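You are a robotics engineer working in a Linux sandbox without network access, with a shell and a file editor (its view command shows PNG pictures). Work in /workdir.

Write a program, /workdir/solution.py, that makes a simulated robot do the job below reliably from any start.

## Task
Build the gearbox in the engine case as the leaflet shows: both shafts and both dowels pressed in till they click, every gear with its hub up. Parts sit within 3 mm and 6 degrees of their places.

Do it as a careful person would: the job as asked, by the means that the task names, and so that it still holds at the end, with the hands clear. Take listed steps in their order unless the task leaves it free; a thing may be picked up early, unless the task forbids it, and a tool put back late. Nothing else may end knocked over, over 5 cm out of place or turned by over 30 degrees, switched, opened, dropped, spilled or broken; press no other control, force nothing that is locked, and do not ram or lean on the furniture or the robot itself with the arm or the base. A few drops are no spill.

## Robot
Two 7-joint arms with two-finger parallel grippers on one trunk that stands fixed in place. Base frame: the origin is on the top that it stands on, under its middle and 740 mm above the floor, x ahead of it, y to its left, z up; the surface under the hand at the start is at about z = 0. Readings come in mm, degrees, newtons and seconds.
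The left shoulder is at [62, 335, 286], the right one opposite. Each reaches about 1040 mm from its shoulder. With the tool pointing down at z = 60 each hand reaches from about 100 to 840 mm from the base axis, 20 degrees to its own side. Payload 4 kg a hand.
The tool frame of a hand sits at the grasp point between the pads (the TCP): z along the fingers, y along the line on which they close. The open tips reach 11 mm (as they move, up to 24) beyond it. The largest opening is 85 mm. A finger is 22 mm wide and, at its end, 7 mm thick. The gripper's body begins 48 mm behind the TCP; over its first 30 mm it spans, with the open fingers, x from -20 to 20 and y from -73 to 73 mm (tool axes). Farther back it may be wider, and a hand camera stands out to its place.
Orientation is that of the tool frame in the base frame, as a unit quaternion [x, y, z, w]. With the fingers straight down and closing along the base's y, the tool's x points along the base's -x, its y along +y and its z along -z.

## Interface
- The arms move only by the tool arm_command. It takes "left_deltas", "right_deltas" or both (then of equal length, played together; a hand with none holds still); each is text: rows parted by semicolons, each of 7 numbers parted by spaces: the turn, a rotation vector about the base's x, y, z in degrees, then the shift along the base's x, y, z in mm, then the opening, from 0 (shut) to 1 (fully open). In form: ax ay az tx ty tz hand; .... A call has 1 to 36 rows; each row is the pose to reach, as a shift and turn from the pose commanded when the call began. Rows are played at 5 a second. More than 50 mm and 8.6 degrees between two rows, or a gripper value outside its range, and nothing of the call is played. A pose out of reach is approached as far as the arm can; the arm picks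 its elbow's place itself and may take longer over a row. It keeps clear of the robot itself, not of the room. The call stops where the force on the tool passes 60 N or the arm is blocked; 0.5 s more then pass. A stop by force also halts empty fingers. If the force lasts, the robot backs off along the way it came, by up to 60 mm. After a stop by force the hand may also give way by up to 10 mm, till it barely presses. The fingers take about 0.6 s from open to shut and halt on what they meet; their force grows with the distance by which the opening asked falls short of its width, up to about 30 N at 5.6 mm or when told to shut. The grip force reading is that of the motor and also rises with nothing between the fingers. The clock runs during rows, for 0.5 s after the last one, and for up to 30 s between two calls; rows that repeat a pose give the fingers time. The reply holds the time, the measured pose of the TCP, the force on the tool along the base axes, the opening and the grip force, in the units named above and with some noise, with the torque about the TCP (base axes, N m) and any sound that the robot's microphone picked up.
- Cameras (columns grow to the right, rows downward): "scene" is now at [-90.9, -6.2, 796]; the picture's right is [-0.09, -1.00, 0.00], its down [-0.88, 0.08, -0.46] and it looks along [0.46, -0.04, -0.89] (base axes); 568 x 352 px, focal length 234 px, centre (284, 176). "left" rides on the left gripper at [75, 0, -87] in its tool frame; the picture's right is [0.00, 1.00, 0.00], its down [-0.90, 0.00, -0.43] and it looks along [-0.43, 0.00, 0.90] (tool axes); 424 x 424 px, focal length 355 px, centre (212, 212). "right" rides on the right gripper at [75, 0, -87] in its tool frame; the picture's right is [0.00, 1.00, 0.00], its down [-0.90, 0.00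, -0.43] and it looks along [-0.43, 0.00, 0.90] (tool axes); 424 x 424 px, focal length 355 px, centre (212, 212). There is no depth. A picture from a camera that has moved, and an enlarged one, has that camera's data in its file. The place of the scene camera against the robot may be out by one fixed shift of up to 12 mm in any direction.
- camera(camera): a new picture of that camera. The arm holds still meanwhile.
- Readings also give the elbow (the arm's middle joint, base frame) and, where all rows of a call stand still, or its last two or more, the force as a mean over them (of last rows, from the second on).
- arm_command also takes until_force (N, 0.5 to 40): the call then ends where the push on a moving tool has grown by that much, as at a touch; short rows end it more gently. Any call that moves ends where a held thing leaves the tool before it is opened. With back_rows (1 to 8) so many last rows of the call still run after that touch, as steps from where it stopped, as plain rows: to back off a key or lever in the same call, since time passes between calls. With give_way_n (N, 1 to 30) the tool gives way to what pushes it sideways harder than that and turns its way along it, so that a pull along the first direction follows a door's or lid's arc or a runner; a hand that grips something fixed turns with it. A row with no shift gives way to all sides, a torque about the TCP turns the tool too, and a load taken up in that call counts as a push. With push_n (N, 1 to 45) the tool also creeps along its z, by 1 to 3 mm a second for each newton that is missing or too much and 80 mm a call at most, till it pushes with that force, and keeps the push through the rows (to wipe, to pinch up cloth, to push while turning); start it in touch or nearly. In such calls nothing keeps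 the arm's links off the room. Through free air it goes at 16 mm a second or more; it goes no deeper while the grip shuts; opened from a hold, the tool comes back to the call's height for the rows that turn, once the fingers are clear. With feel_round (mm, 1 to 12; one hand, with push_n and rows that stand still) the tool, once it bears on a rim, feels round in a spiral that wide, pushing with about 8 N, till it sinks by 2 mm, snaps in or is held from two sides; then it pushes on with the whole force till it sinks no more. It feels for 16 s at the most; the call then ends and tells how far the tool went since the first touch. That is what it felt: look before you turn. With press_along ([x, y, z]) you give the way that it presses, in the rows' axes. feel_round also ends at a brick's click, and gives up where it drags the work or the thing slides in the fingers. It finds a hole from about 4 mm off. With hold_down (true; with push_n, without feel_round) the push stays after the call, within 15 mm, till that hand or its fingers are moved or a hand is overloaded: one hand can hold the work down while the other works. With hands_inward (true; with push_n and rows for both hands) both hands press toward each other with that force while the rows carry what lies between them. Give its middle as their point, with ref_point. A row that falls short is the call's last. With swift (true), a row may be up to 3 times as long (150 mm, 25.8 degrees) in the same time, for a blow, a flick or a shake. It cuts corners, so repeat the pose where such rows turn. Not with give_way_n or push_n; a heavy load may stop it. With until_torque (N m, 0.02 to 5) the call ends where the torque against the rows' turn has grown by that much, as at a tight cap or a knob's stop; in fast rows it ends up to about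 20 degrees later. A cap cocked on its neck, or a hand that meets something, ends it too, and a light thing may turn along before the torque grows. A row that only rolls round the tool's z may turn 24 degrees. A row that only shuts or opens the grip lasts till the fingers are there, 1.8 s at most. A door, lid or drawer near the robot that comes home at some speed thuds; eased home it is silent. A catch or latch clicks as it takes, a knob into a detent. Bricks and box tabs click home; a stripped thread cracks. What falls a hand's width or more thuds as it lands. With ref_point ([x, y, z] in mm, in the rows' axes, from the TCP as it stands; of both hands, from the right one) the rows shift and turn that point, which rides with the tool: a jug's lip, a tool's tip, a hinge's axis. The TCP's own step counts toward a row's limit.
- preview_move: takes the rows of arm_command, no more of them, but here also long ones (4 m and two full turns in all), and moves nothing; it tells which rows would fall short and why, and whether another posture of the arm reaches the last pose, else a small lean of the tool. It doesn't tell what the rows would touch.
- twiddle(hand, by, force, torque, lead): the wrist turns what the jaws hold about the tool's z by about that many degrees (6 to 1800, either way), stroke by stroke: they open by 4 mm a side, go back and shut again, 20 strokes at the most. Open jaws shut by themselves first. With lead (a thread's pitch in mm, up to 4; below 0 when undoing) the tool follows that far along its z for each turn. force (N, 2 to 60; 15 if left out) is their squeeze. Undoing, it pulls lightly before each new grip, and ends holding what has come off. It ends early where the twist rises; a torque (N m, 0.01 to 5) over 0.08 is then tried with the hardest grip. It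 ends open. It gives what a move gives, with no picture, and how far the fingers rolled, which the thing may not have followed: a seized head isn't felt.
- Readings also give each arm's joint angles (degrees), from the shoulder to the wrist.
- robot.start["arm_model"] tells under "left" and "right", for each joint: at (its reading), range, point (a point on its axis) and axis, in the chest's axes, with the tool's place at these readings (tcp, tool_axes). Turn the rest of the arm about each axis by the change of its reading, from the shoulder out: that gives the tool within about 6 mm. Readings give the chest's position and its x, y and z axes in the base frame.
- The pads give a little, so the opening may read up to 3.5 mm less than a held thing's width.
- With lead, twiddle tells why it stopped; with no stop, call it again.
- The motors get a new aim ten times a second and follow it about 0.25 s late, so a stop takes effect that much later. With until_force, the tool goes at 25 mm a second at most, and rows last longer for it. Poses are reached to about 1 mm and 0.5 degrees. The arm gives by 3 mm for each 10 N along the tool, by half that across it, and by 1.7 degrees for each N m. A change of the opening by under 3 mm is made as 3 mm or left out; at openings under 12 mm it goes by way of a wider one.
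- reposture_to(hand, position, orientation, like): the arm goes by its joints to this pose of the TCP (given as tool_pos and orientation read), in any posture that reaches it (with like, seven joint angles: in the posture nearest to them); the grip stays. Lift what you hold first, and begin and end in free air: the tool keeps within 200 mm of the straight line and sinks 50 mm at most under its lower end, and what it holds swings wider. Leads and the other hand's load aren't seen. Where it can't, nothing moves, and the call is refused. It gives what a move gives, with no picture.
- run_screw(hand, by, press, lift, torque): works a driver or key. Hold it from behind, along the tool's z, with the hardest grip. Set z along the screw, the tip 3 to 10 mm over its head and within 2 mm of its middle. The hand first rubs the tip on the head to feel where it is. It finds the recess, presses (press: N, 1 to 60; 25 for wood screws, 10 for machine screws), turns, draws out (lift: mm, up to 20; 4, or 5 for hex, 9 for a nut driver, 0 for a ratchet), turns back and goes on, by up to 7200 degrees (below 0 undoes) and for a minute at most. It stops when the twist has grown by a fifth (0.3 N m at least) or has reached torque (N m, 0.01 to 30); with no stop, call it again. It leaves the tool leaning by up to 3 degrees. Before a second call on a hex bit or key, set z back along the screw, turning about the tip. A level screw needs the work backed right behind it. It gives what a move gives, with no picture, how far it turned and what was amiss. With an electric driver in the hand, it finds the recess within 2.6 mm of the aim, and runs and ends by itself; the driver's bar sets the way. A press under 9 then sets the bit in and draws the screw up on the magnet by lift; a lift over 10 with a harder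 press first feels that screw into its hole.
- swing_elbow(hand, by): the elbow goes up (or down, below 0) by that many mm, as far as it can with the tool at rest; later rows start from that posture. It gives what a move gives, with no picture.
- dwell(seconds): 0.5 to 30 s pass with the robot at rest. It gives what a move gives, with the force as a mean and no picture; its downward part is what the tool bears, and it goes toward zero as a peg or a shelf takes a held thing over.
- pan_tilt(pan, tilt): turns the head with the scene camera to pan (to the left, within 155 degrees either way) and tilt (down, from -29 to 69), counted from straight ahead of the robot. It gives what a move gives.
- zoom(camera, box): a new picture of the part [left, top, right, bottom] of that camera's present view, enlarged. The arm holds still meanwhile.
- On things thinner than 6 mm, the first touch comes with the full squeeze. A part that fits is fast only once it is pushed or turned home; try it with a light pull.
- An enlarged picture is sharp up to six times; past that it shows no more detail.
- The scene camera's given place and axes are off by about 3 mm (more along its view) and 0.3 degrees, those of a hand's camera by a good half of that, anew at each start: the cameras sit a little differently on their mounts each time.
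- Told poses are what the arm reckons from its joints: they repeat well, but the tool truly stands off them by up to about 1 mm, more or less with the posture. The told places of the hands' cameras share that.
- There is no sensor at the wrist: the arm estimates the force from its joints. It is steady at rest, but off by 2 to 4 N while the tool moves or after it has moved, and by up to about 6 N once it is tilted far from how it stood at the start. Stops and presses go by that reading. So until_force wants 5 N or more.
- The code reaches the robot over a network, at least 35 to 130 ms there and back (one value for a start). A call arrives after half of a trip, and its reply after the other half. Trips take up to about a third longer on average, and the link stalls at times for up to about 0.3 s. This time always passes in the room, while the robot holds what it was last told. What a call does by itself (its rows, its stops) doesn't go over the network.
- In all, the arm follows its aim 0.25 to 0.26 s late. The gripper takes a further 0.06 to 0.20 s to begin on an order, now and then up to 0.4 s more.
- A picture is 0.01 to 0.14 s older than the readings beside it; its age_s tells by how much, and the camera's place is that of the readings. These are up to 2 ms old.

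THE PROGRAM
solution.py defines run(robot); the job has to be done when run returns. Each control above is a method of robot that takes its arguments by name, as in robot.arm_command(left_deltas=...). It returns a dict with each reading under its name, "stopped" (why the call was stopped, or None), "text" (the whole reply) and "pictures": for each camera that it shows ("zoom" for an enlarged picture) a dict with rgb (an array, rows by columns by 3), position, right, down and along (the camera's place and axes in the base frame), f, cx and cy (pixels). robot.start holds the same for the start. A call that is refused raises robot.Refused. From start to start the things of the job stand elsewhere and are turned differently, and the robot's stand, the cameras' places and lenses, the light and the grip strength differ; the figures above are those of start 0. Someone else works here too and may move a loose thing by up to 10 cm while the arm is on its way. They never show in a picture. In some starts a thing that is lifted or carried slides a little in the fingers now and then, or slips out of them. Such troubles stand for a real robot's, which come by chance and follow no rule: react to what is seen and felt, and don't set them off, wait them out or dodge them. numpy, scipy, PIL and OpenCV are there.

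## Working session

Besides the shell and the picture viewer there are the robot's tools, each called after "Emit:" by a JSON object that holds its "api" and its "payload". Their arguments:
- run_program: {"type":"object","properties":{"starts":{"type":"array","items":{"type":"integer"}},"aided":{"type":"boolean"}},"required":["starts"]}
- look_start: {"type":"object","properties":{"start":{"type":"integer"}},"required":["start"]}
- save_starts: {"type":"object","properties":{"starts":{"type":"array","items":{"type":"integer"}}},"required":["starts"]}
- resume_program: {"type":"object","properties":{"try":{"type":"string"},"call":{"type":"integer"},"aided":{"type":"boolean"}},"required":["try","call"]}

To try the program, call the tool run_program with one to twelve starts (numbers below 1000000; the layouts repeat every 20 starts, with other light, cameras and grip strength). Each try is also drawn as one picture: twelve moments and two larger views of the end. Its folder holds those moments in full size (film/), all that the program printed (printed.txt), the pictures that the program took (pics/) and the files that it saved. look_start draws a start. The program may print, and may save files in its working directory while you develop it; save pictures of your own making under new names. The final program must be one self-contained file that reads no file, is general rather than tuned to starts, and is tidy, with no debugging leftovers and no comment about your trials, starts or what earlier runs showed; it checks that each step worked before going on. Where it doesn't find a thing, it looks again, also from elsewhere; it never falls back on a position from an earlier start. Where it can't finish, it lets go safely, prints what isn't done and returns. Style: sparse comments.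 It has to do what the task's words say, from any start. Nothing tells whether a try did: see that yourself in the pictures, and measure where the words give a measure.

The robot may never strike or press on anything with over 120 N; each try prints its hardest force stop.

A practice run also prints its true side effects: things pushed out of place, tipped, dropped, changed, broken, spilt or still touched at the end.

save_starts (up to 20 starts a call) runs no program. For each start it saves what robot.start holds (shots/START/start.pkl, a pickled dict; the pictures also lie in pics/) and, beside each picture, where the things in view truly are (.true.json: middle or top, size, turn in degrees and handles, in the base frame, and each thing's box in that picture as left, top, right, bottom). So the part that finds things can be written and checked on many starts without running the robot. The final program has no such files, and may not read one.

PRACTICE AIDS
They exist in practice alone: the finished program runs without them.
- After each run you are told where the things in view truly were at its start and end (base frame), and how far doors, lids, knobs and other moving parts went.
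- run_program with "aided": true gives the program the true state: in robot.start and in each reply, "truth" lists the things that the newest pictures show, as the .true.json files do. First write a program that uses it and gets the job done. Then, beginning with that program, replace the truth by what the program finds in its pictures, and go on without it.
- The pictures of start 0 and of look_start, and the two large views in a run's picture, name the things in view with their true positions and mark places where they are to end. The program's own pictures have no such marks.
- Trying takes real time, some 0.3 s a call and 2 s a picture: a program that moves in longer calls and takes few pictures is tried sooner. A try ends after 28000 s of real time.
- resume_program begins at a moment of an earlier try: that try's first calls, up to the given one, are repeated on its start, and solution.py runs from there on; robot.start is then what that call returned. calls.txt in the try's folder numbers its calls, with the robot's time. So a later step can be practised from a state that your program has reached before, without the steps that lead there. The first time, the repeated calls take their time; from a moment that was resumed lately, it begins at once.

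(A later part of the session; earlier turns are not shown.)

```bash
cd /workdir && cat dev/p1_geom.py dev/p2_shapes.py dev/p3_vision.py
```

```text
"""Builds the gearbox of the leaflet: two shafts, seven gears, a bush and two dowels."""
from collections import namedtuple
from functools import lru_cache
from itertools import product

import cv2
import numpy as np
from scipy.ndimage import map_coordinates
from scipy.spatial.transform import Rotation

X, Y, Z = np.eye(3)


class Trouble(Exception):
    """A step did not work; the caller may try it again."""


def unit(v):
    return np.asarray(v, float) / np.linalg.norm(v, axis=-1, keepdims=True)


def turn(axis, degrees):
    return Rotation.from_rotvec(np.radians(degrees) * np.asarray(axis, float)).as_matrix()


def heading(degrees):
    a = np.radians(degrees)
    return np.stack([np.cos(a), np.sin(a), np.zeros_like(a)], -1)


def bearing(v):
    return np.degrees(np.arctan2(v[1], v[0]))


def angle(u, v):
    return np.degrees(np.arccos(np.clip(unit(u) @ unit(v), -1, 1)))


def swing(u, v):
    """The shortest turn that takes direction u to v."""
    axis = np.cross(u, v)
    if np.linalg.norm(axis) < 1e-9:
        axis = np.cross(u, [0.6, 0.8, 0.01])
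    return turn(unit(axis), angle(u, v))


class Pose(namedtuple('Pose', 'p R')):
    def __matmul__(self, other):
        return Pose(self.at(other.p), self.R @ other.R)

    def at(self, points):
        return np.asarray(points, float) @ self.R.T + self.p

    def local(self, points):
        return (np.asarray(points, float) - self.p) @ self.R

    def inverse(self):
        return Pose(-self.p @ self.R, self.R.T)

    def shifted(self, by):
        return Pose(self.p + by, self.R)

    @property
    def axis(self):
        return self.R[:, 2]


def pivoted(pose, point, R):
    return Pose(point + R @ (pose.p - point), R @ pose.R)


def near(a, b, mm, degrees):
    return np.linalg.norm(a.p - b.p) < mm and np.degrees(Rotation.from_matrix(a.R @ b.R.T).magnitude()) < degrees


def tool_axes(azimuth, pitch=0.0):
    """Fingers down with the camera toward the azimuth; a positive pitch brings the camera on top."""
    x = heading(azimuth)
    y = np.cross(-Z, x)
    return turn(y, pitch) @ np.column_stack([x, y, -Z])



# ---------------------------------------------------------------- shapes
# A contour is an array of rows: a point on an edge, then the direction of that edge.

def ring(radius, z, centre=(0, 0), count=48, facing=None, least=0):
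    out = heading(np.arange(count) * 360 / count)
    if facing is not None:
        out = out[out @ facing > least]
    return np.hstack([out * radius + [*centre, z], np.cross(Z, out)])


def strokes(corners, spacing):
    rows = []
    for a, b in zip(corners[:-1], corners[1:]):
        a, b = np.array(a, float), np.array(b, float)
        count = int(np.linalg.norm(b - a) / spacing) + 1
        rows += [np.r_[a + (b - a) * (k + .5) / count, unit(b - a)] for k in range(count)]
    return np.array(rows)


def uprights(feet, levels):
    return np.array([[*foot[:2], z, *Z] for foot in feet for z in levels]).reshape(-1, 6)


def sides(radius, low, high, eye, spacing=1.0):
    """The two lines along which a cylinder round the z axis stands out when seen from the eye."""
    away = np.degrees(np.arccos(min(radius / max(np.hypot(*eye[:2]), 1e-6), 1)))
    return uprights(radius * heading(bearing(eye) + np.array([-away, away])), np.arange(low + spacing / 2, high, spacing))


def cylinder(radius, *levels, centre=(0, 0), count=24):
    return np.vstack([ring(radius, z, centre, count)[:, :3] for z in levels])


def block(x, y, z, spacing=1e4):
    """Points on the faces of a box; by default just its corners."""
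    grid = np.stack(np.meshgrid(*(np.linspace(a, b, int((b - a) / spacing) + 2) for a, b in (x, y, z))), -1)
    face = np.ones(grid.shape[:3], bool)
    face[1:-1, 1:-1, 1:-1] = False
    return grid[face]


def tilts(step, most, least=0):
    rings = [(t, round(360 * np.sin(np.radians(t)) / step)) for t in np.arange(least, most + 1, step)]
    return [turn(heading(d), t) for t, count in rings for d in np.linspace(0, 360, max(count, 1), endpoint=False)]


def lying(step, span):
    return [turn(Z, a) @ turn(Y, 90) for a in range(0, span, step)]


class Shape:
    """Lengths are in mm. A part's origin is the middle of its foot and its z axis runs up through it."""
    spins = (0,)
    two_way = False
    least_seen = .6
    level_bias = 1.05

    def sketch(self, eye):
        return self.contour(eye)

    def trust(self, eye):
        return 1.0

    def pieces(self):
        return [self.hull]

    def waists(self):
        """Where along its axis a lying part can be pinched, and how wide it is there."""
        return [(self.height / 2, self.width)]

    def middle(self, pose):
        return pose.at(Z * self.height / 2)


class Gear(Shape):
    height, face, hub_width, module = 16.0, 10.0, 24.8, 1.75
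    grip_level = 1.0

    def __init__(self, teeth):
        pitch = teeth * self.module / 2
        self.radius, self.width = pitch + 1.75, 2 * pitch - .6
        self.spins = np.arange(10) * 36 / teeth
        flank = [(-2.1, .33), (.05, .25), (1.75, .10)]
        tooth = strokes([(pitch + r) * heading(s * w * 360 / teeth) for s in (-1, 1) for r, w in flank[::-s]], 1.3)
        self.teeth = np.vstack([(tooth.reshape(-1, 3) @ turn(Z, k * 360 / teeth).T).reshape(-1, 6)
                                for k in range(teeth)])
        self.band = ring(pitch, 0, count=144)
        self.band[:, 3:] = unit(self.band[:, :3])
        crests = (np.arange(teeth)[:, None] + [-.1, .1]).ravel() * 360 / teeth
        self.ridges = uprights(self.radius * heading(crests), np.linspace(1.5, 8.5, 6))
        self.flutes = uprights(pitch * heading(np.arange(0, 360, 5)), np.linspace(2, 8, 4))
        self.hub = np.vstack([ring(9.05, self.height, count=72), ring(12, self.height, count=4 * teeth)])
        self.bore = ring(8.9, 0, count=120)
        self.hull = np.vstack([cylinder(pitch, 0, self.face), cylinder(12.4, self.height), cylinder(6, 0, count=4)])

    def pieces(self):
        return [cylinder(self.radius, 0, self.face), cylinder(self.hub_width / 2, 0, self.height)]

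    def outline(self, rim, side, eye):
        def in_front(rows, least):
            return rows[unit(rows[:, :2]) @ unit(eye[:2]) > least]

        def passing(rows, level):
            """How far from the axis the lines of sight to the rows cross a level."""
            share = (level - rows[:, 2:3]) / (eye[2] - rows[:, 2:3] + 1e-6)
            return np.hypot(*(rows[:, :2] + (eye[:2] - rows[:, :2]) * share.clip(0, 1)).T)

        top = rim + [0, 0, self.face, 0, 0, 0]
        openness = abs(unit(eye - Z * self.face / 2)[2])
        hub = np.vstack([self.hub, sides(12.4, self.face, self.height, eye, .25)]) if openness < .7 else self.hub
        if eye[2] < 0:
            face, far = np.vstack([rim, self.bore, hub[passing(hub, self.face) > self.radius]]), top
        else:
            face, far = np.vstack([top[passing(top, self.height) > 12.6], hub]), rim
        if openness > .7:
            return face
        return np.vstack([face, in_front(far, .2), in_front(side, .15)])

    def contour(self, eye):
        return self.outline(self.teeth, self.ridges, eye)

    def sketch(self, eye):
        return self.outline(self.band, self.flutes, eye)

    def trust(self, eye):
        """Seen from its flat side a gear has no edge that the hub side lacks."""
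        return .85 if unit(eye)[2] < -.7 else 1.0

    def attitudes(self):
        return [tilts(9, 45), tilts(12, 78, 54), tilts(10, 90, 90), tilts(12, 138, 102), tilts(10, 180, 150)]


class Tube(Shape):
    two_way = True

    def __init__(self, radius, bore, height, chamfer, grip_level):
        self.radius, self.bore, self.height, self.chamfer = radius, bore, height, chamfer
        self.width, self.grip_level = 2 * radius, grip_level
        self.hull = cylinder(radius, 0, height)

    def contour(self, eye):
        r, h, c = self.radius, self.height, self.chamfer
        near, far = (h, 0) if eye[2] > h / 2 else (0, h)
        toward = eye * [1, 1, 0]
        steep = abs(eye[2] - h / 2) / np.linalg.norm(eye - h / 2 * Z)
        rows = [sides(r, c, h - c, eye, .7)[:None if steep < .9 else 0]]
        if steep > .25:
            rows += [ring(self.bore, near), ring(r - c, near)]
        else:
            rows += [ring(r - c, near, facing=toward)]
        if steep < .97:
            inset = min(c * (1 - steep) * 1.5, c)
            rows += [ring(r - inset, far + np.sign(near - far) * (c - inset), facing=toward)]
        return np.vstack(rows)

    def attitudes(self):
        if self.height > self.width:
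            return [tilts(9, 0), lying(10, 180), tilts(12, 78, 18)]
        return [tilts(9, 45), lying(10, 180), tilts(12, 78, 54)]


class Dowel(Tube):
    level_bias = 1.25

    def sheen(self, eye):
        """The streaks of light that run along the polished side."""
        return uprights(self.radius * heading(bearing(eye) + np.arange(-50, 51, 20)), np.linspace(3, self.height - 3, 7))

    def sketch(self, eye):
        broadside = abs(unit(eye - Z * self.height / 2)[2]) < .4
        return np.vstack([self.contour(eye)] + [self.sheen(eye)] * int(broadside))


class Shaft(Shape):
    height, width = 110.0, 16.4
    grip_level = 44.0

    def __init__(self, radius, journal, collar, step, widest):
        self.radius, self.journal, self.collar, self.step, self.widest = radius, journal, collar, step, widest
        self.hull = np.vstack(self.pieces())

    def pieces(self):
        return [cylinder(6, 0, self.height), cylinder(self.radius, 16, self.step), cylinder(self.widest, 14, self.collar)]

    def waists(self):
        body = [(level, self.width) for level in np.linspace(self.collar + 13, self.step - 13, 3)]
        return [(1, 2 * self.journal), *body, (self.step + 13, 12)]

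    def above(self, level):
        return np.vstack([cylinder(6.5, level, self.height), cylinder(8.7, level, max(level, self.step))])

    def contour(self, eye):
        toward = unit(eye * [1, 1, 0] + 1e-6)
        if unit(eye - Z * self.height / 2)[2] < .65:
            return self.side_view(eye, toward)
        rows = [sides(self.radius, self.collar + 5, self.step - 2, eye, 1.5),
                sides(6, self.step + 6, self.height - 2, eye),
                ring(10, self.collar, facing=toward), ring(self.radius, self.collar, facing=toward),
                ring(6.5, self.step, facing=toward)]
        return np.vstack(rows + [ring(4.5, self.height)] * int(eye[2] > self.height))

    def side_view(self, eye, toward):
        sections = [(self.journal, 2, 12), (self.widest, 16, min(self.collar, 26)), (10, 27, self.collar),
                    (self.radius, self.collar + 2, self.step - 3), (6, self.step + 2, self.height - 2)]
        edges = [(self.journal - 1.3, 0, eye[2] < 0), (10, 13.5, False), (10, self.collar, False),
                 (4.5, self.height, eye[2] > self.height)]
        arcs = [ring(radius, z, facing=-toward if open_end else toward, least=.4) for radius, z, open_end in edges]
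        return np.vstack([sides(*section, eye) for section in sections] + arcs)

    def attitudes(self):
        return [tilts(9, 0), lying(4, 360), *(tilts(4, tilt, tilt) for tilt in (30, 45, 60, 75, 105, 120))]


class Outline(Shape):
    def __init__(self, *rows, least_seen=.25):
        self.rows, self.least_seen = np.vstack(rows), least_seen
        self.height = self.rows[:, 2].max()

    def contour(self, eye):
        return self.rows


# The case: origin under the main bearing, x toward the counter bearing.
CASE_FLOOR, DECK, BOSS_TOP, FLANGE = 5.0, 18.5, 24.6, 26.0
CRANK_BEARING, MAIN_BEARING, COUNTER_BEARING = (-73.7, 0), (0, 0), (41.7, 0)
BOSSES = (-108.2, -34.2), (74.6, 42.4)
LUGS = (-73.7, 61.5), (-1.6, 60.2), (90.5, -6), (66.6, -61.2), (-11.6, -71), (-73.6, -63), (-133.9, 11.6)
CASE_MIDDLE = -20, 0, DECK
CASE_WALL = np.array([(-132, 0), (-128, 23), (-115, 42), (-96, 54), (-74, 58), (67, 56), (83, 50), (89, 34), (89, -36),
                      (83, -52), (67, -58), (-12, -68), (-74, -60), (-96, -55), (-115, -43), (-128, -23), (-132, 0)])
CASE = Outline(*(ring(r, DECK, MAIN_BEARING) for r in (6.4, 8.8, 12.4, 17.7)),
               *(ring(r, DECK, COUNTER_BEARING) for r in (7.9, 10.3, 13.9, 19.2)),
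               *(ring(r, DECK - 1.3, CRANK_BEARING, 64) for r in (11.2, 15.1, 22.3, 26.1, 31.3)),
               *(ring(r, BOSS_TOP, boss) for boss in BOSSES for r in (5.4, 9.8)),
               *(ring(7.2, FLANGE, lug, 32) for lug in LUGS), least_seen=.09)
CASE_POSTS = [cylinder(31.5, CASE_FLOOR, DECK, centre=CRANK_BEARING),
              *(cylinder(19, CASE_FLOOR, DECK, centre=place) for place in (MAIN_BEARING, COUNTER_BEARING)),
              *(cylinder(10, CASE_FLOOR, BOSS_TOP, centre=boss) for boss in BOSSES)]
CASE_RIBS = [np.vstack([cylinder(1.8, 13, centre=CRANK_BEARING + r * heading(a)[:2]) for r in (31, 54)])
             for a in range(60, 301, 60)]
CASE_HULL = np.vstack([cylinder(8, 0, FLANGE, centre=corner, count=8) for corner in (*LUGS, *CASE_WALL)])

# The parts board, with its mat and the rack for the shafts: origin on the table under its middle.
BOARD_BLOCK = block((-350, 350), (-130, 130), (0, 12))
MAT_BLOCK = block((-130, 130), (-114, 66), (12, 14))
RACK_BLOCK = block((161, 279), (70, 110), (12, 30))
RACK_FLOOR = 16.0
RACK_HOLES = (190, 90, RACK_FLOOR), (250, 90, RACK_FLOOR)
BOARD = Outline(strokes([(-350, -130, 12), (350, -130, 12), (350, 130, 12), (-350, 130, 12), (-350, -130, 12)], 3))

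# The leaflet leans back from its foot line, the x axis.
LEAFLET_SLOPE, LEAFLET_TOP = np.tan(np.radians(30)), 270
LEAFLET_SHEET = np.array([(x, z * LEAFLET_SLOPE - 2, z) for x in range(-216, 217, 24) for z in range(0, LEAFLET_TOP + 1, 15)])
LEAFLET = Outline(strokes([(-210, 30, 52), (-210, 0, 0), (210, 0, 0), (210, 30, 52)], 3))

# The edges of the open fingers' pads as a hand camera sees them, in the tool frame.
PADS = Outline(*(strokes(np.array(edge) * [1, side, 1], .6) for side in (-1, 1) for edge in (
    [(10.55, 44.45, -25), (10.55, 44.45, 7.7)], [(10.55, 49.6, -25), (10.55, 49.6, 7.7)],
    [(10.55, 45, 8.2), (10.55, 49, 8.2)], [(10.55, 45, -25.85), (10.55, 49, -25.85)],
    [(-5, 42.6, 10.9), (5, 42.6, 10.9)])))

MAIN_SHAFT, COUNTERSHAFT = Shaft(8.2, 5.8, 32, 79, 12), Shaft(8.4, 7.4, 16, 94, 10)
SILVER = [Gear(teeth) for teeth in (35, 30, 26, 22)]
BLACK = [Gear(teeth) for teeth in (17, 21, 25)]
BUSH = Tube(11.9, 8.55, 11.0, .3, grip_level=1.0)
DOWEL = Dowel(5.0, 3.2, 22.0, .9, grip_level=14.0)

# The leaflet's steps: each part, its seat in the case and the height of its foot there.
STEPS = [('black main shaft', MAIN_SHAFT, MAIN_BEARING, 6), ('silver countershaft', COUNTERSHAFT, COUNTER_BEARING, 6),
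         ('largest silver gear', SILVER[0], COUNTER_BEARING, 22),
         ('large silver gear', SILVER[1], COUNTER_BEARING, 38), ('small black gear', BLACK[0], MAIN_BEARING, 38),
         ('small silver gear', SILVER[2], COUNTER_BEARING, 54), ('middle black gear', BLACK[1], MAIN_BEARING, 54),
         ('smallest silver gear', SILVER[3], COUNTER_BEARING, 70), ('large black gear', BLACK[2], MAIN_BEARING, 70),
         ('bronze bush', BUSH, COUNTER_BEARING, 86),
         ('first dowel', DOWEL, BOSSES[0], 16), ('second dowel', DOWEL, BOSSES[1], 16)]
SHAFT_TOP = 116.0

# ---------------------------------------------------------------- vision

Fit = namedtuple('Fit', 'score pose')
FAINT, HUE_WEIGHT = .07, 2.5
HEAD_LEVEL = 600


class Picture:
    def __init__(self, rgb, pose, f, centre):
        self.rgb, self.pose, self.f, self.centre = rgb.astype(np.float32), pose, f, np.array(centre, float)
        self.mask = np.ones(rgb.shape[:2], np.float32)
        self.slopes = {}

    @classmethod
    def of(cls, shot, shift=0):
        pose = Pose(shot['position'] + shift, np.column_stack([shot['right'], shot['down'], shot['along']]))
        return cls(shot['rgb'], pose, shot['f'], (shot['cx'] - .5, shot['cy'] - .5))

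    def project(self, points):
        local = self.pose.local(points)
        return self.centre + self.f * local[..., :2] / local[..., 2:]

    def ray(self, pixel):
        return self.pose.R @ np.r_[(np.asarray(pixel) - self.centre) / self.f, 1]

    def lift(self, pixel, z):
        ray = self.ray(pixel)
        return self.pose.p + ray * (z - self.pose.p[2]) / ray[2]

    def density(self, point):
        return self.f / self.pose.local(point)[2]

    def hide(self, points):
        """Leaves the part of the picture that a convex body covers out of all matching."""
        ahead = points[self.pose.local(points)[:, 2] > 10]
        if len(ahead) > 2:
            cv2.fillConvexPoly(self.mask, cv2.convexHull(self.project(ahead).round().astype(np.int32)), 0)

    def without(self, bodies):
        other = Picture(self.rgb, self.pose, self.f, self.centre)
        other.mask = self.mask.copy()
        for body in bodies:
            other.hide(body)
        return other

    def moved(self, motion):
        """The picture that the camera would have taken had it been moved along with the things."""
        other = self.without([])
        other.pose = motion @ self.pose
        return other

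    def shows(self, pixels):
        return sample(self.mask, pixels) > .99

    def faces(self, point):
        pixel = self.project(point)
        return self.pose.local(point)[2] > 10 and (pixel > 0).all() and (pixel < self.mask.shape[::-1]).all()

    def sees(self, point):
        return self.faces(point) and self.shows(self.project([point]))[0]

    def colour(self, points):
        u, v = self.project(points).T
        return np.stack([map_coordinates(self.rgb[..., c], [v, u], order=1, mode='nearest') for c in range(3)], -1)

    def warped(self, point, along, density, half):
        """The same view, turned to look along a direction and cut to +-half mm round a point."""
        R = swing(self.pose.axis, along) @ self.pose.R if along[2] > -.999 else np.array([-Y, -X, -Z]).T
        local = (point - self.pose.p) @ R
        size = np.ceil(np.broadcast_to(half, 2) * density).astype(int)
        f = density * local[2]
        centre = size - f * local[:2] / local[2]
        source = np.array([[self.f, 0, self.centre[0]], [0, self.f, self.centre[1]], [0, 0, 1]])
        target = np.array([[f, 0, centre[0]], [0, f, centre[1]], [0, 0, 1]])
        shrink = self.density(point) / density
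        rgb = cv2.GaussianBlur(self.rgb, (0, 0), .4 * shrink) if shrink > 1.5 else self.rgb
        warp = source @ self.pose.R.T @ R @ np.linalg.inv(target), tuple(2 * size + 1)
        rgb = cv2.warpPerspective(rgb, *warp, None, cv2.INTER_CUBIC | cv2.WARP_INVERSE_MAP, cv2.BORDER_REPLICATE)
        view = Picture(np.clip(rgb, 0, 255), Pose(self.pose.p, R), f, centre)
        view.mask = cv2.warpPerspective(self.mask, *warp, None, cv2.INTER_NEAREST | cv2.WARP_INVERSE_MAP)
        return view

    def edges(self, blur):
        """Squared gradient of the log colours as complex numbers, so that light and dark sides count alike."""
        blur = max(round(blur * 2) / 2, .7)
        if blur not in self.slopes:
            logs = np.log(self.rgb + 12)
            smooth = cv2.GaussianBlur(logs + HUE_WEIGHT * (logs - logs.mean(2, keepdims=True)), (0, 0), blur)
            slope = cv2.Scharr(smooth, -1, 1, 0) + 1j * cv2.Scharr(smooth, -1, 0, 1)
            self.slopes[blur] = ((slope * np.float32(np.hypot(blur, .8) / 13)) ** 2).mean(2)
        return self.slopes[blur]

    def directions(self, blur):
        edges = self.edges(blur)
        return edges * self.mask / (np.abs(edges) + FAINT ** 2)

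    def trace(self, contour, pose):
        """Points of a contour in the base frame, their pixels and the normals there."""
        points = pose.at(contour[:, :3])
        pixels = self.project(points)
        ahead = self.project(points + .05 * contour[:, 3:] @ pose.R.T) - pixels
        return points, pixels, unit(ahead[:, ::-1] * [1, -1] + 1e-12)


def score_of(fit):
    return fit.score


def sample(field, pixels):
    return map_coordinates(field, [pixels[..., 1], pixels[..., 0]], order=1)


def doubled(normals):
    return (normals[:, 0] - 1j * normals[:, 1]) ** 2


def alignment(picture, contour, pose, blur):
    """For each point of a contour that shows, how well an edge of the picture runs along it."""
    _, pixels, normals = picture.trace(contour, pose)
    seen = picture.shows(pixels)
    edges = sample(picture.edges(blur * picture.density(pose.p)), pixels[seen])
    return (edges * doubled(normals[seen])).real / (np.abs(edges) + FAINT ** 2)


def agreement(picture, shape, pose):
    """How much of the shape's contour lies on edges of the picture: 0 for none, near 1 for all."""
    contour = shape.contour(pose.local(picture.pose.p))
    along = alignment(picture, contour, pose, .2)
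    return along.sum() / max(len(along), shape.least_seen * len(contour))


def extent(pixels, density):
    """A weight for the length of a contour: of two that fit as well, the one that explains more is likelier."""
    return np.sqrt(len(np.unique(np.round(pixels / density) @ [1, 1j])))


def sweep(view, shape, middle, turns, peaks=1, cell=1, within=None):
    """Slides the shape over the whole view in each attitude and lists the best places, best first."""
    field = cv2.GaussianBlur(view.directions(.7).view(np.float32).reshape(*view.rgb.shape[:2], 2), (0, 0), .7 * cell)
    field = np.ascontiguousarray(field[::cell, ::cell])
    found = []
    for R in turns:
        pose = Pose(middle - R[:, 2] * shape.height / 2, R)
        eye = pose.local(view.pose.p)
        _, pixels, normals = view.trace(shape.sketch(eye), pose)
        corner = np.floor(pixels.min(0))
        cells = np.round((pixels - corner) / cell).astype(int)
        if (cells.max(0)[::-1] >= field.shape[:2]).any():
            continue
        stencil = np.zeros(cells.max(0)[::-1] + 1, np.complex64)
        np.add.at(stencil, (cells[:, 1], cells[:, 0]), doubled(normals).conj() / len(cells))
        scores = cv2.matchTemplate(field, stencil.view(np.float32).reshape(*stencil.shape, 2), cv2.TM_CCORR)
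        weight = shape.trust(eye) * extent(pixels, view.density(middle))
        allowed = within and cv2.circle(np.zeros(scores.shape, np.uint8), (corner / cell).astype(int).tolist(),
                                        int(within * view.density(middle) / cell), 1, -1)
        for _ in range(peaks):
            _, best, _, place = cv2.minMaxLoc(scores, allowed)
            shift = (cell * np.array(place) - corner) / view.density(middle)
            found.append(Fit(best * weight, pose.shifted(view.pose.R[:, :2] @ shift)))
            cv2.circle(scores, place, 20 // cell, -1, -1)
    return sorted(found, key=score_of, reverse=True)


def distinct(fits, shape, spacing):
    kept = []
    for fit in fits:
        if all(np.linalg.norm(shape.middle(fit.pose) - shape.middle(k.pose)) > spacing for k in kept):
            kept.append(fit)
    return kept


def edge_pull(picture, shape, pose, reach):
    """How the nearest edges draw on a contour, as normal equations for a shift and a turn of its pose."""
    density = picture.density(pose.p)
    span = max(reach * density, 1.0)
    steps = np.linspace(-2, 2, 17)
    points, pixels, normals = picture.trace(shape.contour(pose.local(picture.pose.p)), pose)
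    across = pixels[:, None] + span * steps[:, None] * normals[:, None]
    edge = (sample(picture.edges(span / 3), across) * doubled(normals)[:, None]).real.clip(0)
    pull = (edge * np.exp(-steps ** 2)) ** 1.5 + 1e-12
    offset = pull @ steps / pull.sum(1)
    strength = edge.max(1)
    weight = picture.shows(pixels) * strength / (strength + FAINT ** 2) / (1 + (2 * offset) ** 2)
    weight /= max(span / 20, .05 * density) ** 2 * len(weight)
    local = picture.pose.local(points)
    push = np.c_[normals, -(normals * local[:, :2]).sum(1) / local[:, 2]] @ picture.pose.R.T
    push *= picture.f / local[:, 2:]
    J = np.hstack([push, np.cross(points - pose.p, push)])
    return J.T * weight @ np.c_[J, 1.3 * offset * span]


def refine(picture, shape, pose, slack, reaches=(1.2, .6, .3), others=()):
    """Draws the contour onto the nearest edges. The slack holds the doubt in x, y, z (mm) and their turns (deg)."""
    start, pictures = pose, (picture, *others)
    doubt = np.r_[slack[:3], np.radians(slack[3:])]
    for reach in np.repeat(reaches, 3):
        system = sum(edge_pull(view, shape, pose, reach) for view in pictures)
        gone = np.r_[pose.p - start.p, Rotation.from_matrix(pose.R @ start.R.T).as_rotvec()]
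        change = np.linalg.solve(system[:, :6] + np.diag(doubt ** -2), system[:, 6] - gone / doubt ** 2)
        pose = Pose(pose.p + change[:3], Rotation.from_rotvec(change[3:]).as_matrix() @ pose.R)
    return Fit(np.mean([agreement(view, shape, pose) for view in pictures]), pose)


def polish(picture, shape, pose, slack):
    """Refines a rough pose; a gear is first turned so that its teeth lie on those in the picture."""
    for reaches in ((1.2, .8), (.8, .5, .3)):
        pose = max((Pose(pose.p, pose.R @ turn(Z, spin)) for spin in shape.spins),
                   key=lambda spun: agreement(picture, shape, spun))
        fit = refine(picture, shape, pose, slack, reaches)
        pose = fit.pose
    return fit


def triangulate(shape, pictures, poses):
    """The best fit of a shaft to two pictures, from the places of its ends in each."""
    ends = [pose.at([[0, 0, 0], [0, 0, shape.height]]) for pose in poses]
    ends[1] = ends[1][::1 if poses[0].axis @ poses[1].axis > 0 else -1]
    eyes = np.array([picture.pose.p for picture in pictures])
    crossings = []
    for seen in zip(*ends):
        rays = unit(np.array(seen) - eyes)
        across = np.eye(3) - rays[:, :, None] * rays[:, None]
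        crossings.append(np.linalg.solve(across.sum(0), np.einsum('nij,nj->i', across, eyes)))
    middle, axis = np.mean(crossings, 0), unit(crossings[1] - crossings[0])
    guesses = [*poses, *(Pose(middle - way * shape.height / 2, swing(Z, way)) for way in (axis, -axis))]
    return max((refine(pictures[0], shape, guess, [4] * 6, (1.5, 1, .6, .3), pictures[1:]) for guess in guesses), key=score_of)


def tints(rgb):
    """Warmth, greenness and brightness of colours."""
    r, g, b = np.moveaxis(np.log(rgb + 12), -1, 0)
    return r - b, g - (r + b) / 2, (r + g + b) / 3


def looks_right(picture, shape, fit):
    """Tells the bush and the shafts by their colour, and a dowel from ribs and holes by its sheen."""
    pose = fit.pose
    if shape is BUSH:
        return tints(np.median(picture.colour(pose.at(cylinder(10.2, shape.height))), 0))[0] > .35
    if isinstance(shape, Shaft) and pose.axis[2] > .97:
        own, usual = np.median(picture.colour(pose.at(cylinder(2, 45, 55, 65))), 0), np.median(picture.rgb, (0, 1))
        return (tints(own)[2] < tints(usual)[2] - .5) == (shape is MAIN_SHAFT)
    if shape is DOWEL and picture.pose.p[2] < HEAD_LEVEL and fit.score < .72:
        sheen = shape.sheen(pose.local(picture.pose.p))
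        return abs(pose.axis[2]) < .5 and alignment(picture, sheen, pose, .4).sum() > .4 * len(sheen)
    return True


def find(picture, shape, middle, within, slack, attitudes=None, guess=None):
    """The best fit of a part whose middle lies within so many mm of the line of sight to a point."""
    def merit(fit):
        eye = fit.pose.local(picture.pose.p)
        pixels = picture.trace(shape.contour(eye), fit.pose)[1]
        level = fit.pose.axis[2] > .997 or shape.two_way and abs(fit.pose.axis[2]) < .15
        odds = shape.trust(eye) * (shape.level_bias if level else 1) * (1 if looks_right(picture, shape, fit) else .5)
        return fit.score * odds * extent(pixels, picture.density(fit.pose.p))

    sight = unit(middle - picture.pose.p)
    view = picture.warped(middle, sight, min(picture.density(middle), 2.0),
                          np.hypot(shape.radius, shape.height / 2) * 1.15 + within)
    rough = [fit.pose for turns in attitudes or shape.attitudes()
             for fit in sweep(view, shape, middle, turns, within=within + 3)[:2]]
    best = max((polish(picture, shape, pose, slack) for pose in rough + [guess] * bool(guess)), key=merit)
    if isinstance(shape, Gear):
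        # Leaning as far to the other side of the line of sight, a round thing looks much the same.
        mirrored = pivoted(best.pose, shape.middle(best.pose), swing(best.pose.axis, turn(sight, 180) @ best.pose.axis))
        best = max(best, polish(picture, shape, mirrored, slack), key=lambda fit: merit(fit) * (7 + abs(fit.pose.axis[2])))
    return best
```

```bash
cd /workdir && cat dev/p4_arm.py dev/p5_bench.py
```

```text
# ---------------------------------------------------------------- arms

UPPER_ARM, FOREARM, HAND = 420.8, 314.4, 309.5
OPENING = 85.0
HAND_BODY = np.vstack([block((-21, 21), (-40, 40), (-80, -47), 5), cylinder(33, -82, count=32),
                       cylinder(44, *range(-82, -180, -8), count=40), cylinder(50, *range(-180, -350, -12), count=32),
                       block((-55, -30), (-22, 22), (-130, -78), 8), block((45, 101), (-17, 17), (-123, -77), 8),
                       block((30, 83), (-46, 46), (-173, -122), 10)])


def tip_depth(opening):
    return np.sqrt(57.1 ** 2 - (opening / 2 - 4.9) ** 2) - 32.5


def finger(opening):
    """Points on one pad and on the links behind it, in the tool frame."""
    half, tip = opening / 2, tip_depth(opening)
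    links = strokes([(0, half + 8, tip - 6), (0, half + 12, tip - 14), (0, half + 13, tip - 38),
                     (0, half + 32, tip - 52), (0, max(half + 32, 62), -66), (0, 68, -100)], 4)[:, :3]
    links = np.vstack([links + x * X * (1 + (links[:, 2:] < tip - 38) * .4) for x in (-11, -5, 0, 5, 11)])
    return block((-11, 11), (half, half + 7), (tip - 38, tip), 3), links


@lru_cache(None)
def hand_points(opening):
    pad, links = finger(opening)
    return np.vstack([pad, pad * [1, -1, 1]]), np.vstack([links, links * [1, -1, 1], HAND_BODY])


def between(start, goal, step):
    """Poses on the straight way to a goal, at most a step and 8 degrees apart."""
    spin = Rotation.from_matrix(goal.R @ start.R.T).as_rotvec()
    shift = goal.p - start.p
    count = int(max(np.linalg.norm(shift) / step, np.degrees(np.linalg.norm(spin)) / 8)) + 1
    return [Pose(start.p + t * shift, Rotation.from_rotvec(t * spin).as_matrix() @ start.R)
            for t in np.arange(1, count + 1) / count]


class Slipped(Trouble):
    pass


class Arm:
    def __init__(self, robot, side):
        self.robot, self.side = robot, side
        self.sign = 1 if side == 'left' else -1
        self.mirror = np.diag([1.0, self.sign, 1.0])
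        joints = np.array(robot.start['arm_model'][side]['point']) + robot.start['chest position']
        self.shoulder = np.r_[joints[0, :2], joints[1, 2]]
        self.rest = Pose(self.mirror @ [150, 475, 280], tool_axes(20 * self.sign))
        self.opening = OPENING
        self.load = self.hold = self.load_width = None
        self.clicked = False
        self.read(robot.start)
        self.aim = self.pose
        self.lens = Picture.of(robot.start['pictures'][side])
        self.lens.pose = self.pose.inverse() @ self.lens.pose
        self.calibrate()

    def calibrate(self):
        """Corrects the camera's place on the hand by where it sees the open pads."""
        view = self.lens.warped(np.zeros(3), self.lens.pose.axis, 2, (75, 40))
        rough = sweep(view, PADS, Z * PADS.height / 2, [np.eye(3)])[0]
        fit = refine(self.lens, PADS, rough.pose, [3, 3, 3, .1, .1, .2])
        if fit.score > .5:
            self.lens.pose = self.lens.pose.shifted(-fit.pose.p)

    def read(self, reply):
        self.pose = Pose(np.array(reply[self.side + '_tool_pos'], float),
                         Rotation.from_quat(reply[self.side + '_orientation']).as_matrix())
        self.joints = np.array(reply[self.side + '_joint angles'])
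        self.width = reply[self.side + '_width']
        self.force = np.linalg.norm(reply[self.side + '_ft_force'])
        self.stopped = reply.get('stopped')
        self.clicked |= 'snap' in reply.get('text', '')
        if self.load:
            self.load.pose = self.pose @ self.hold
        return reply

    def check_load(self):
        if self.load and (self.width < self.load_width - 3.5 or 'left the' in (self.stopped or '')):
            part, self.load = self.load, None
            part.pose, part.lost_at = None, np.r_[self.pose.p[:2], 16]
            raise Slipped(f'the {part.name} slipped out')

    def carried(self):
        return self.hold.at(self.load.shape.hull) if self.load else np.zeros((0, 3))

    def sagged(self):
        """The load, also as far down as it may yet slide in the fingers."""
        if not self.load or not isinstance(self.load.shape, Shaft):
            return self.carried()
        room = self.load.shape.step - self.hold.local(Z * tip_depth(self.width))[2]
        return np.vstack([self.carried(), self.carried() - self.hold.axis * np.clip(room - 8, 0, 36)])

    def posture(self, pose, like=None):
        """Elbow-up joint angles for a tool pose, or None if it lies too near a limit."""
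        wrist = self.mirror @ (pose.p - HAND * pose.axis - self.shoulder)
        reach = np.linalg.norm(wrist)
        if not 256 < reach < 712:
            return None
        rise = np.arccos((UPPER_ARM ** 2 + reach ** 2 - FOREARM ** 2) / (2 * UPPER_ARM * reach))
        lean = 90 - np.degrees(np.arcsin(wrist[2] / reach) + rise)
        bend = np.degrees(np.arccos((reach ** 2 - UPPER_ARM ** 2 - FOREARM ** 2) / (2 * UPPER_ARM * FOREARM)))
        forearm = turn(Z, bearing(wrist)) @ turn(Y, lean + bend)
        rest = forearm.T @ self.mirror @ pose.R @ self.mirror @ turn(Z, 180)
        twist = bearing(rest[:, 2])
        if abs(twist) > 125 if like is None else abs(twist - like[4]) > 90:
            twist -= np.copysign(180, twist)
        rest = turn(Z, -twist) @ rest
        tip = np.degrees(np.arctan2(rest[0, 2], rest[2, 2]))
        roll = np.degrees(np.arctan2(rest[1, 0], rest[1, 1]))
        if abs(tip) > 108 or abs(roll) > 160 or abs(bearing(wrist)) > 110:
            return None
        return np.array([-bearing(wrist), lean, 0, bend, twist, tip, roll])

    def forward(self, q):
        """Tool pose and elbow position of a posture."""
        upper = turn(Z, -q[0]) @ turn(Y, q[1])
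        fore = upper @ turn(Z, q[2]) @ turn(Y, q[3])
        hand = fore @ turn(Z, q[4]) @ turn(Y, q[5]) @ turn(Z, q[6] + 180)
        elbow = self.shoulder + self.mirror @ upper[:, 2] * UPPER_ARM
        tcp = elbow + self.mirror @ (fore[:, 2] * FOREARM + hand[:, 2] * HAND)
        return Pose(tcp, self.mirror @ hand @ self.mirror), elbow

    def play(self, poses, **options):
        """Sends the poses as rows and keeps track of the commanded pose. Tells whether the last was reached."""
        for first in range(0, len(poses), 30):
            batch = poses[first:first + 30]
            rows = [np.r_[Rotation.from_matrix(pose.R @ self.aim.R.T).as_rotvec(degrees=True),
                          pose.p - self.aim.p, self.opening / OPENING] for pose in batch]
            text = ';'.join(' '.join('%.4f' % v for v in row) for row in rows)
            self.read(self.robot.arm_command(**{self.side + '_deltas': text}, **options))
            if not self.stopped and 'push_n' not in options:
                self.aim = batch[-1]
            elif "row's line" in (self.stopped or ''):
                way = unit(batch[-1].p - self.aim.p)
                self.aim = Pose(self.aim.p + way * (way @ (self.pose.p - self.aim.p)), batch[-1].R)
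            else:
                self.aim = self.pose
            self.check_load()
            if self.stopped:
                return False
        return True

    def line(self, goal, step=30.0):
        return between(self.aim, goal, step)

    def move(self, goal, step=30.0):
        if self.play(self.line(goal, step) + [goal]) and not near(self.pose, goal, 2, 2) and self.force < 8:
            self.aim = self.pose
            self.play(self.line(goal, step) + [goal])
        if self.stopped or not near(self.pose, goal, 5, 5):
            raise Trouble(f'the {self.side} arm did not arrive: {self.stopped}')

    def feel(self, goal, force=8, step=4.0):
        """Moves till it touches something; tells whether it got there."""
        return self.play(self.line(goal, step), until_force=force)

    def grip(self, opening):
        self.opening = min(opening, OPENING)
        if opening:
            self.load = None
        self.play([self.aim] * 2)

    def settle(self, q):
        """Goes to a posture by a move of the joints."""
        pose = self.forward(q)[0]
        try:
            self.read(self.robot.reposture_to(hand=self.side, position=pose.p.tolist(), like=q.tolist(),
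                                              orientation=Rotation.from_matrix(pose.R).as_quat().tolist()))
            self.aim = self.pose if self.stopped else pose
            self.check_load()
        except self.robot.Refused:
            way = [self.aim] + [self.forward(joints)[0] for joints in np.linspace(self.joints, q, 7)[1:]]
            self.play([row for a, b in zip(way, way[1:]) for row in between(a, b, 30)])
        if self.stopped:
            raise Trouble(f'the {self.side} arm did not arrive: {self.stopped}')

    def wake(self):
        """From the start to the resting place, with the elbow coming up where there is no shelf above it."""
        clear = Pose(self.mirror @ [320, 330, 230], tool_axes(180 + 40 * self.sign))
        self.move(self.aim.shifted(Z * min(240 - self.aim.p[2], 0)))
        self.move(clear)
        self.read(self.robot.swing_elbow(hand=self.side, by=200))
        self.settle(self.posture(clear))
        self.move(Pose(self.mirror @ [290, 400, 230], tool_axes(-50 * self.sign)))
        self.settle(self.posture(self.rest))

    def look(self, point, half):
        """An enlarged picture of +-half mm round a point, with the fingers masked."""
        local, size = self.pose.local(point), np.array(self.lens.rgb.shape[1::-1])
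        reach = np.clip(half * self.lens.density(local), size.min() / 12, size.min() / 2)
        corner = np.clip(self.lens.project(local) - reach, 0, size - 2 * reach)
        reply = self.robot.zoom(camera=self.side, box=np.r_[corner, corner + 2 * reach].tolist())
        picture = Picture.of(reply['pictures']['zoom'])
        picture.pose = self.pose @ self.lens.pose
        pad, links = finger(self.width)
        knuckle = np.vstack([pad[pad[:, 2] == pad[:, 2].min()], block((-15, 15), (12, 30), (-62, -58))])
        for body, side in product((pad, links, knuckle), (1, -1)):
            picture.hide(self.pose.at(body * [1, side, 1]))
        return picture


# ---------------------------------------------------------------- the bench and what lies on it

class Part:
    def __init__(self, name, shape, place, level):
        self.name, self.shape = name, shape
        self.seat = Pose(np.r_[place, level].astype(float), np.eye(3))
        self.pose = self.lost_at = None
        self.fitted = False
        self.tried = []
        self.misses = self.fumbles = 0
        self.pressed_in = isinstance(shape, Shaft) or shape is DOWEL
        self.entry = BOSS_TOP if shape is DOWEL else DECK if self.pressed_in else SHAFT_TOP


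def tilt_of(pose):
    return angle(pose.axis, Z)


def covers(outline, pose, point, margin=0.0):
    corners = cv2.convexHull(outline[:, :2].astype(np.float32))
    return cv2.pointPolygonTest(corners, tuple(pose.local(point)[:2].tolist()), True) > -margin


def outdone(picture, shape, fit):
    """Whether a gear of another size fits better in the same place."""
    rivals = [gear for gear in SILVER + BLACK if gear is not shape and isinstance(shape, Gear) and fit.score < .72]
    return any(polish(picture, gear, fit.pose, SLACK).score > fit.score + .05 for gear in rivals)


def likely_places(view, shape, middle):
    rough = sweep(view, shape, middle, tilts(13, 26), peaks=10, cell=2)
    return [shape.middle(fit.pose) for fit in distinct(rough, shape, 12)[:6]]


def peaks_of(field, view, middle, least, apart):
    """Points at the height of the view's middle where a field over the view is high, highest first."""
    found = []
    while len(found) < 8 and field.max() > least:
        place = cv2.minMaxLoc(field)[3]
        found.append(view.lift(place, middle[2]))
        cv2.circle(field, place, int(apart * view.density(middle)), -1, -1)
    return found


def busy_spots(view, middle):
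    """Where edges run in all directions, as they do on a gear."""
    edges = view.directions(.7)
    every, real, imag = (cv2.GaussianBlur(field, (0, 0), 8 * view.density(middle))
                         for field in (np.abs(edges), edges.real.copy(), edges.imag.copy()))
    return peaks_of(every - np.hypot(real, imag), view, middle, .15, 35)


def fine_detail(view):
    logs = np.log(view.rgb + 12)
    return cv2.GaussianBlur(logs, (0, 0), .8) - cv2.GaussianBlur(logs, (0, 0), 6)


def novelty(view, earlier):
    """High on the edges that none of the earlier views has; lower where a part hid the ground in them."""
    now, around, edges = fine_detail(view), np.ones((3, 3)), np.abs(view.edges(.7))
    excess = np.min([np.maximum(now - cv2.dilate(then, around), cv2.erode(then, around) - now).max(2)
                     for then in map(fine_detail, earlier)], 0)
    return np.clip(10 * excess - .3, 0, 1) * edges / (edges + 4 * FAINT ** 2) * view.mask * (.3 + .7 * earlier[0].mask)


def steel_spots(view, middle):
    """Where small patches of bright bare steel show."""
    warm, green, bright = tints(cv2.GaussianBlur(view.rgb, (0, 0), 1))
    table = green > np.percentile(green, 90) - .03
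    steel = (np.clip((.07 - green) / .05, 0, 1) * np.clip((.33 - warm + np.median(warm[table])) / .12, 0, 1)
             * np.clip((bright - np.median(bright[table]) + .1) / .25, 0, 1) * view.mask)
    near, far = (cv2.GaussianBlur(steel, (0, 0), size * view.density(middle)) for size in (3, 14))
    return peaks_of(near - 2 * far, view, middle, .1, 14)


Record = namedtuple('Record', 'picture board case')
SLACK = 4, 4, 3, 5, 5, 5


class Bench:
    def __init__(self):
        self.board = self.case = self.leaflet = None
        self.parts = [Part(*step) for step in STEPS]
        self.mistakes = []

    def loose(self):
        return [part for part in self.parts if not part.fitted]

    def pose_of(self, part):
        return self.case @ part.seat if part.fitted else part.pose

    def at_seat(self, part, pose):
        """Whether a part stands at its seat, or at least in it if it is one to be pressed home."""
        off = part.shape.middle(pose) - part.shape.middle(self.case @ part.seat)
        upright = tilt_of(pose) < 6 or part.shape.two_way and tilt_of(pose) > 174
        return upright and np.hypot(*off[:2]) < 3 and abs(off[2]) < 8

    def obscure(self, part):
        """Whether a part shows poorly as it lies: in the case, or as a gear on its edge."""
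        on_edge = isinstance(part.shape, Gear) and abs(part.pose.axis[2]) < .5
        return on_edge or covers(CASE_HULL, self.case, part.shape.middle(part.pose), part.shape.radius)

    def bodies(self, without=(), swell=1.0):
        return [self.pose_of(part).at(piece * [swell, swell, 1]) for part in self.parts
                if part not in without and self.pose_of(part) for piece in part.shape.pieces()]

    def known(self, without=()):
        """The bodies that a search for other parts has to overlook."""
        return [self.leaflet.at(LEAFLET_SHEET), *self.bodies(without, 1.12)]

    def shift(self, by):
        self.board, self.case, self.leaflet = (pose.shifted(by) for pose in (self.board, self.case, self.leaflet))
        for part in self.parts:
            part.pose = part.pose and part.pose.shifted(by)

    def ground(self, point, margin=0.0):
        if covers(CASE_WALL, self.case, point):
            return self.case.p[2] + CASE_FLOOR
        return max([0] + [solid[:, 2].max() for solid in (BOARD_BLOCK, MAT_BLOCK, RACK_BLOCK)
                          if covers(solid, self.board, point, margin)])

    def above_ground(self, shape, pose):
        return all(point[2] > self.ground(point, -3) - 5 for point in pose.at(shape.hull))

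    def in_rack(self, pose, eye):
        foot = eye + (pose.p - eye) * (RACK_FLOOR - eye[2]) / (pose.p - eye)[2]
        return tilt_of(pose) < 20 and np.linalg.norm(self.board.at(RACK_HOLES) - foot, axis=1).min() < 5

    def rested(self, shape, pose, eye, most=np.inf):
        """Slides a fitted pose along the line of sight till the part stands on what is under it."""
        middle = shape.middle(pose)
        level = self.ground(middle, shape.radius / 2)
        if isinstance(shape, Shaft):
            level = RACK_FLOOR if self.in_rack(pose, eye) else self.ground(pose.p)
        elif 9 < tilt_of(pose) % 90 < 75 and not covers(BOARD_BLOCK, self.board, middle, -shape.radius):
            level = 0
        gap = pose.at(shape.hull)[:, 2].min() - level
        if gap > 4 and covers(CASE_HULL, self.case, middle, shape.radius / 2):
            return pose
        return pose.shifted(-gap * (middle - eye) / (middle - eye)[2]) if abs(gap) < most else pose

    def settled(self, picture, shape, pose):
        """A fitted pose put to rest; one that is nearly level is fitted again as quite level."""
        level = np.round(pose.axis[2]) * Z if abs(pose.axis[2]) > .7 else unit(pose.axis * [1, 1, 0])
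        if angle(pose.axis, level) < 4:
            pose = Pose(shape.middle(pose) - level * shape.height / 2, swing(pose.axis, level) @ pose.R)
            pose = self.rested(shape, pose, picture.pose.p, max(shape.height / 8, 5) if level[2] else 5 + shape.radius / 3)
            return refine(picture, shape, pose, [2, 2, .05, .03, .03, 3], (1, .5, .3)).pose
        return self.rested(shape, pose, picture.pose.p, 2)

    def find_board(self, picture):
        middle = np.array([330.0, 0, 6])
        view = picture.warped(middle, -Z, .5, (620, 320))
        rough = sweep(view, BOARD, middle, [turn(Z, a) for a in np.arange(-102, -77, 1.0)])[0]
        return refine(picture, BOARD, rough.pose, [15, 15, 15, .3, .3, 2], (8, 4, 2, 1))

    def find_case(self, picture):
        middle = self.board.at([0, 0, 14 + CASE.height / 2])
        view = picture.warped(middle, -Z, 1, (330, 220))
        rough = sweep(view, CASE, middle, [self.board.R @ turn(Z, a) for a in range(-40, 41, 2)])[0]
        return refine(picture, CASE, rough.pose, [5, 5, .1, .05, .05, 2], (2, 1, .6))

    def find_leaflet(self, picture):
        middle = self.board.at([0, 210, LEAFLET.height / 2])
        view = picture.warped(middle, -Z, .7, (400, 130))
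        rough = sweep(view, LEAFLET, middle, [self.board.R @ turn(Z, a) for a in np.arange(-15, 15.1, .5)])[0]
        return refine(picture, LEAFLET, rough.pose, [5, 5, .1, .1, .1, 2], (3, 2, 1))

    def rule_out(self, part):
        self.mistakes.append((part.shape, part.shape.middle(part.pose)))
        part.pose = None

    def mistaken(self, shape, point):
        return any(s is shape and np.linalg.norm((point - place)[:2]) < 12 for s, place in self.mistakes)

    def recognise(self, picture, shape, places, least, within=5, attitudes=None, guess=None):
        """The best pose of a shape near one of the places, if it fits well enough."""
        best = Fit(least, None)
        for place in filter(picture.faces, places):
            fit = find(picture, shape, place, within, SLACK, attitudes, guess)
            if isinstance(shape, Shaft) and tilt_of(fit.pose) < 20:
                # Seen along its length, a shaft tells little of how far away it is.
                fit = polish(picture, shape, self.rested(shape, fit.pose, picture.pose.p), SLACK)
            if (fit.score > best.score and looks_right(picture, shape, fit) and not outdone(picture, shape, fit)
                    and not self.mistaken(shape, shape.middle(self.rested(shape, fit.pose, picture.pose.p)))):
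                best = fit
            if best.score > .7:
                break
        return best.pose

    def scan(self, picture, centre, half, wanted):
        """Looks for the wanted parts, lying as parts mostly do, within half (along y and x) of a point."""
        middle, picture, missing = np.r_[centre[:2], 16], picture.without([]), list(wanted)

        def overview():
            return picture.warped(middle, -Z, 1.3, half)

        def settle(part, pose):
            part.pose = pose
            missing.remove(part)
            picture.hide(pose.at(part.shape.hull * [1.15, 1.15, 1]))

        def claim(part, places, least, within=5):
            attitudes = part.shape.attitudes()[:1 + part.shape.two_way]
            pose = self.recognise(picture, part.shape, places, least, within, attitudes)
            if pose:
                settle(part, self.rested(part.shape, pose, picture.pose.p))

        for part in [part for part in missing if part.pose and picture.sees(part.shape.middle(part.pose))]:
            if polish(picture, part.shape, part.pose, [2, 2, 1, 2, 2, 3]).score > (.35 if part.shape is DOWEL else .55):
                settle(part, part.pose)
        for part in [part for part in missing if isinstance(part.shape, Shaft)]:
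            claim(part, self.board.at(RACK_HOLES) + Z * Shaft.height / 2, .45)
        picture = picture.without([*map(self.case.at, CASE_POSTS), *self.known(wanted)])
        by_size = [part for shape in (*SILVER, *BLACK, BUSH) for part in missing if part.shape is shape]
        for part in by_size:
            claim(part, likely_places(overview(), part.shape, middle), .66)
        picture.hide(self.case.at(CASE_HULL))
        for part in [part for part in by_size if not part.pose]:
            claim(part, busy_spots(overview(), middle), .5, 22)
        spots = steel_spots(overview(), middle)
        for part in [part for part in missing if part.shape is DOWEL]:
            while spots and part in missing:
                claim(part, [spots.pop(0)], .55 if picture.pose.p[2] < HEAD_LEVEL else .45 if part.pose else .35)

    def levels(self, shape, point):
        """Heights at which the middle of a fallen part may be."""
        return self.ground(point) + np.linspace(6, max(shape.height / 2, 32), 3)

    def record(self, picture):
        return Record(picture.without(self.known()), self.board, self.case)

    def changes(self, picture, record, shape, centre, half):
        """For each spot that has changed since the record, places on the line of sight where a part may lie."""
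        middle = np.r_[centre[:2], 24]
        earlier = [record.picture.moved(now @ then.inverse())
                   for now, then in ((self.board, record.board), (self.case, record.case))]
        view, *earlier = (p.warped(middle, -Z, 1.3, half) for p in (picture.without(self.known()), *earlier))
        size = np.hypot(shape.radius, shape.height / 2)
        field = cv2.GaussianBlur(novelty(view, earlier), (0, 0), .55 * size)
        return [[view.lift(view.project(spot), level) for level in self.levels(shape, spot)]
                for spot in peaks_of(field, view, middle, min(.12, 2.2 / size), 1.5 * size)[:4]]
```

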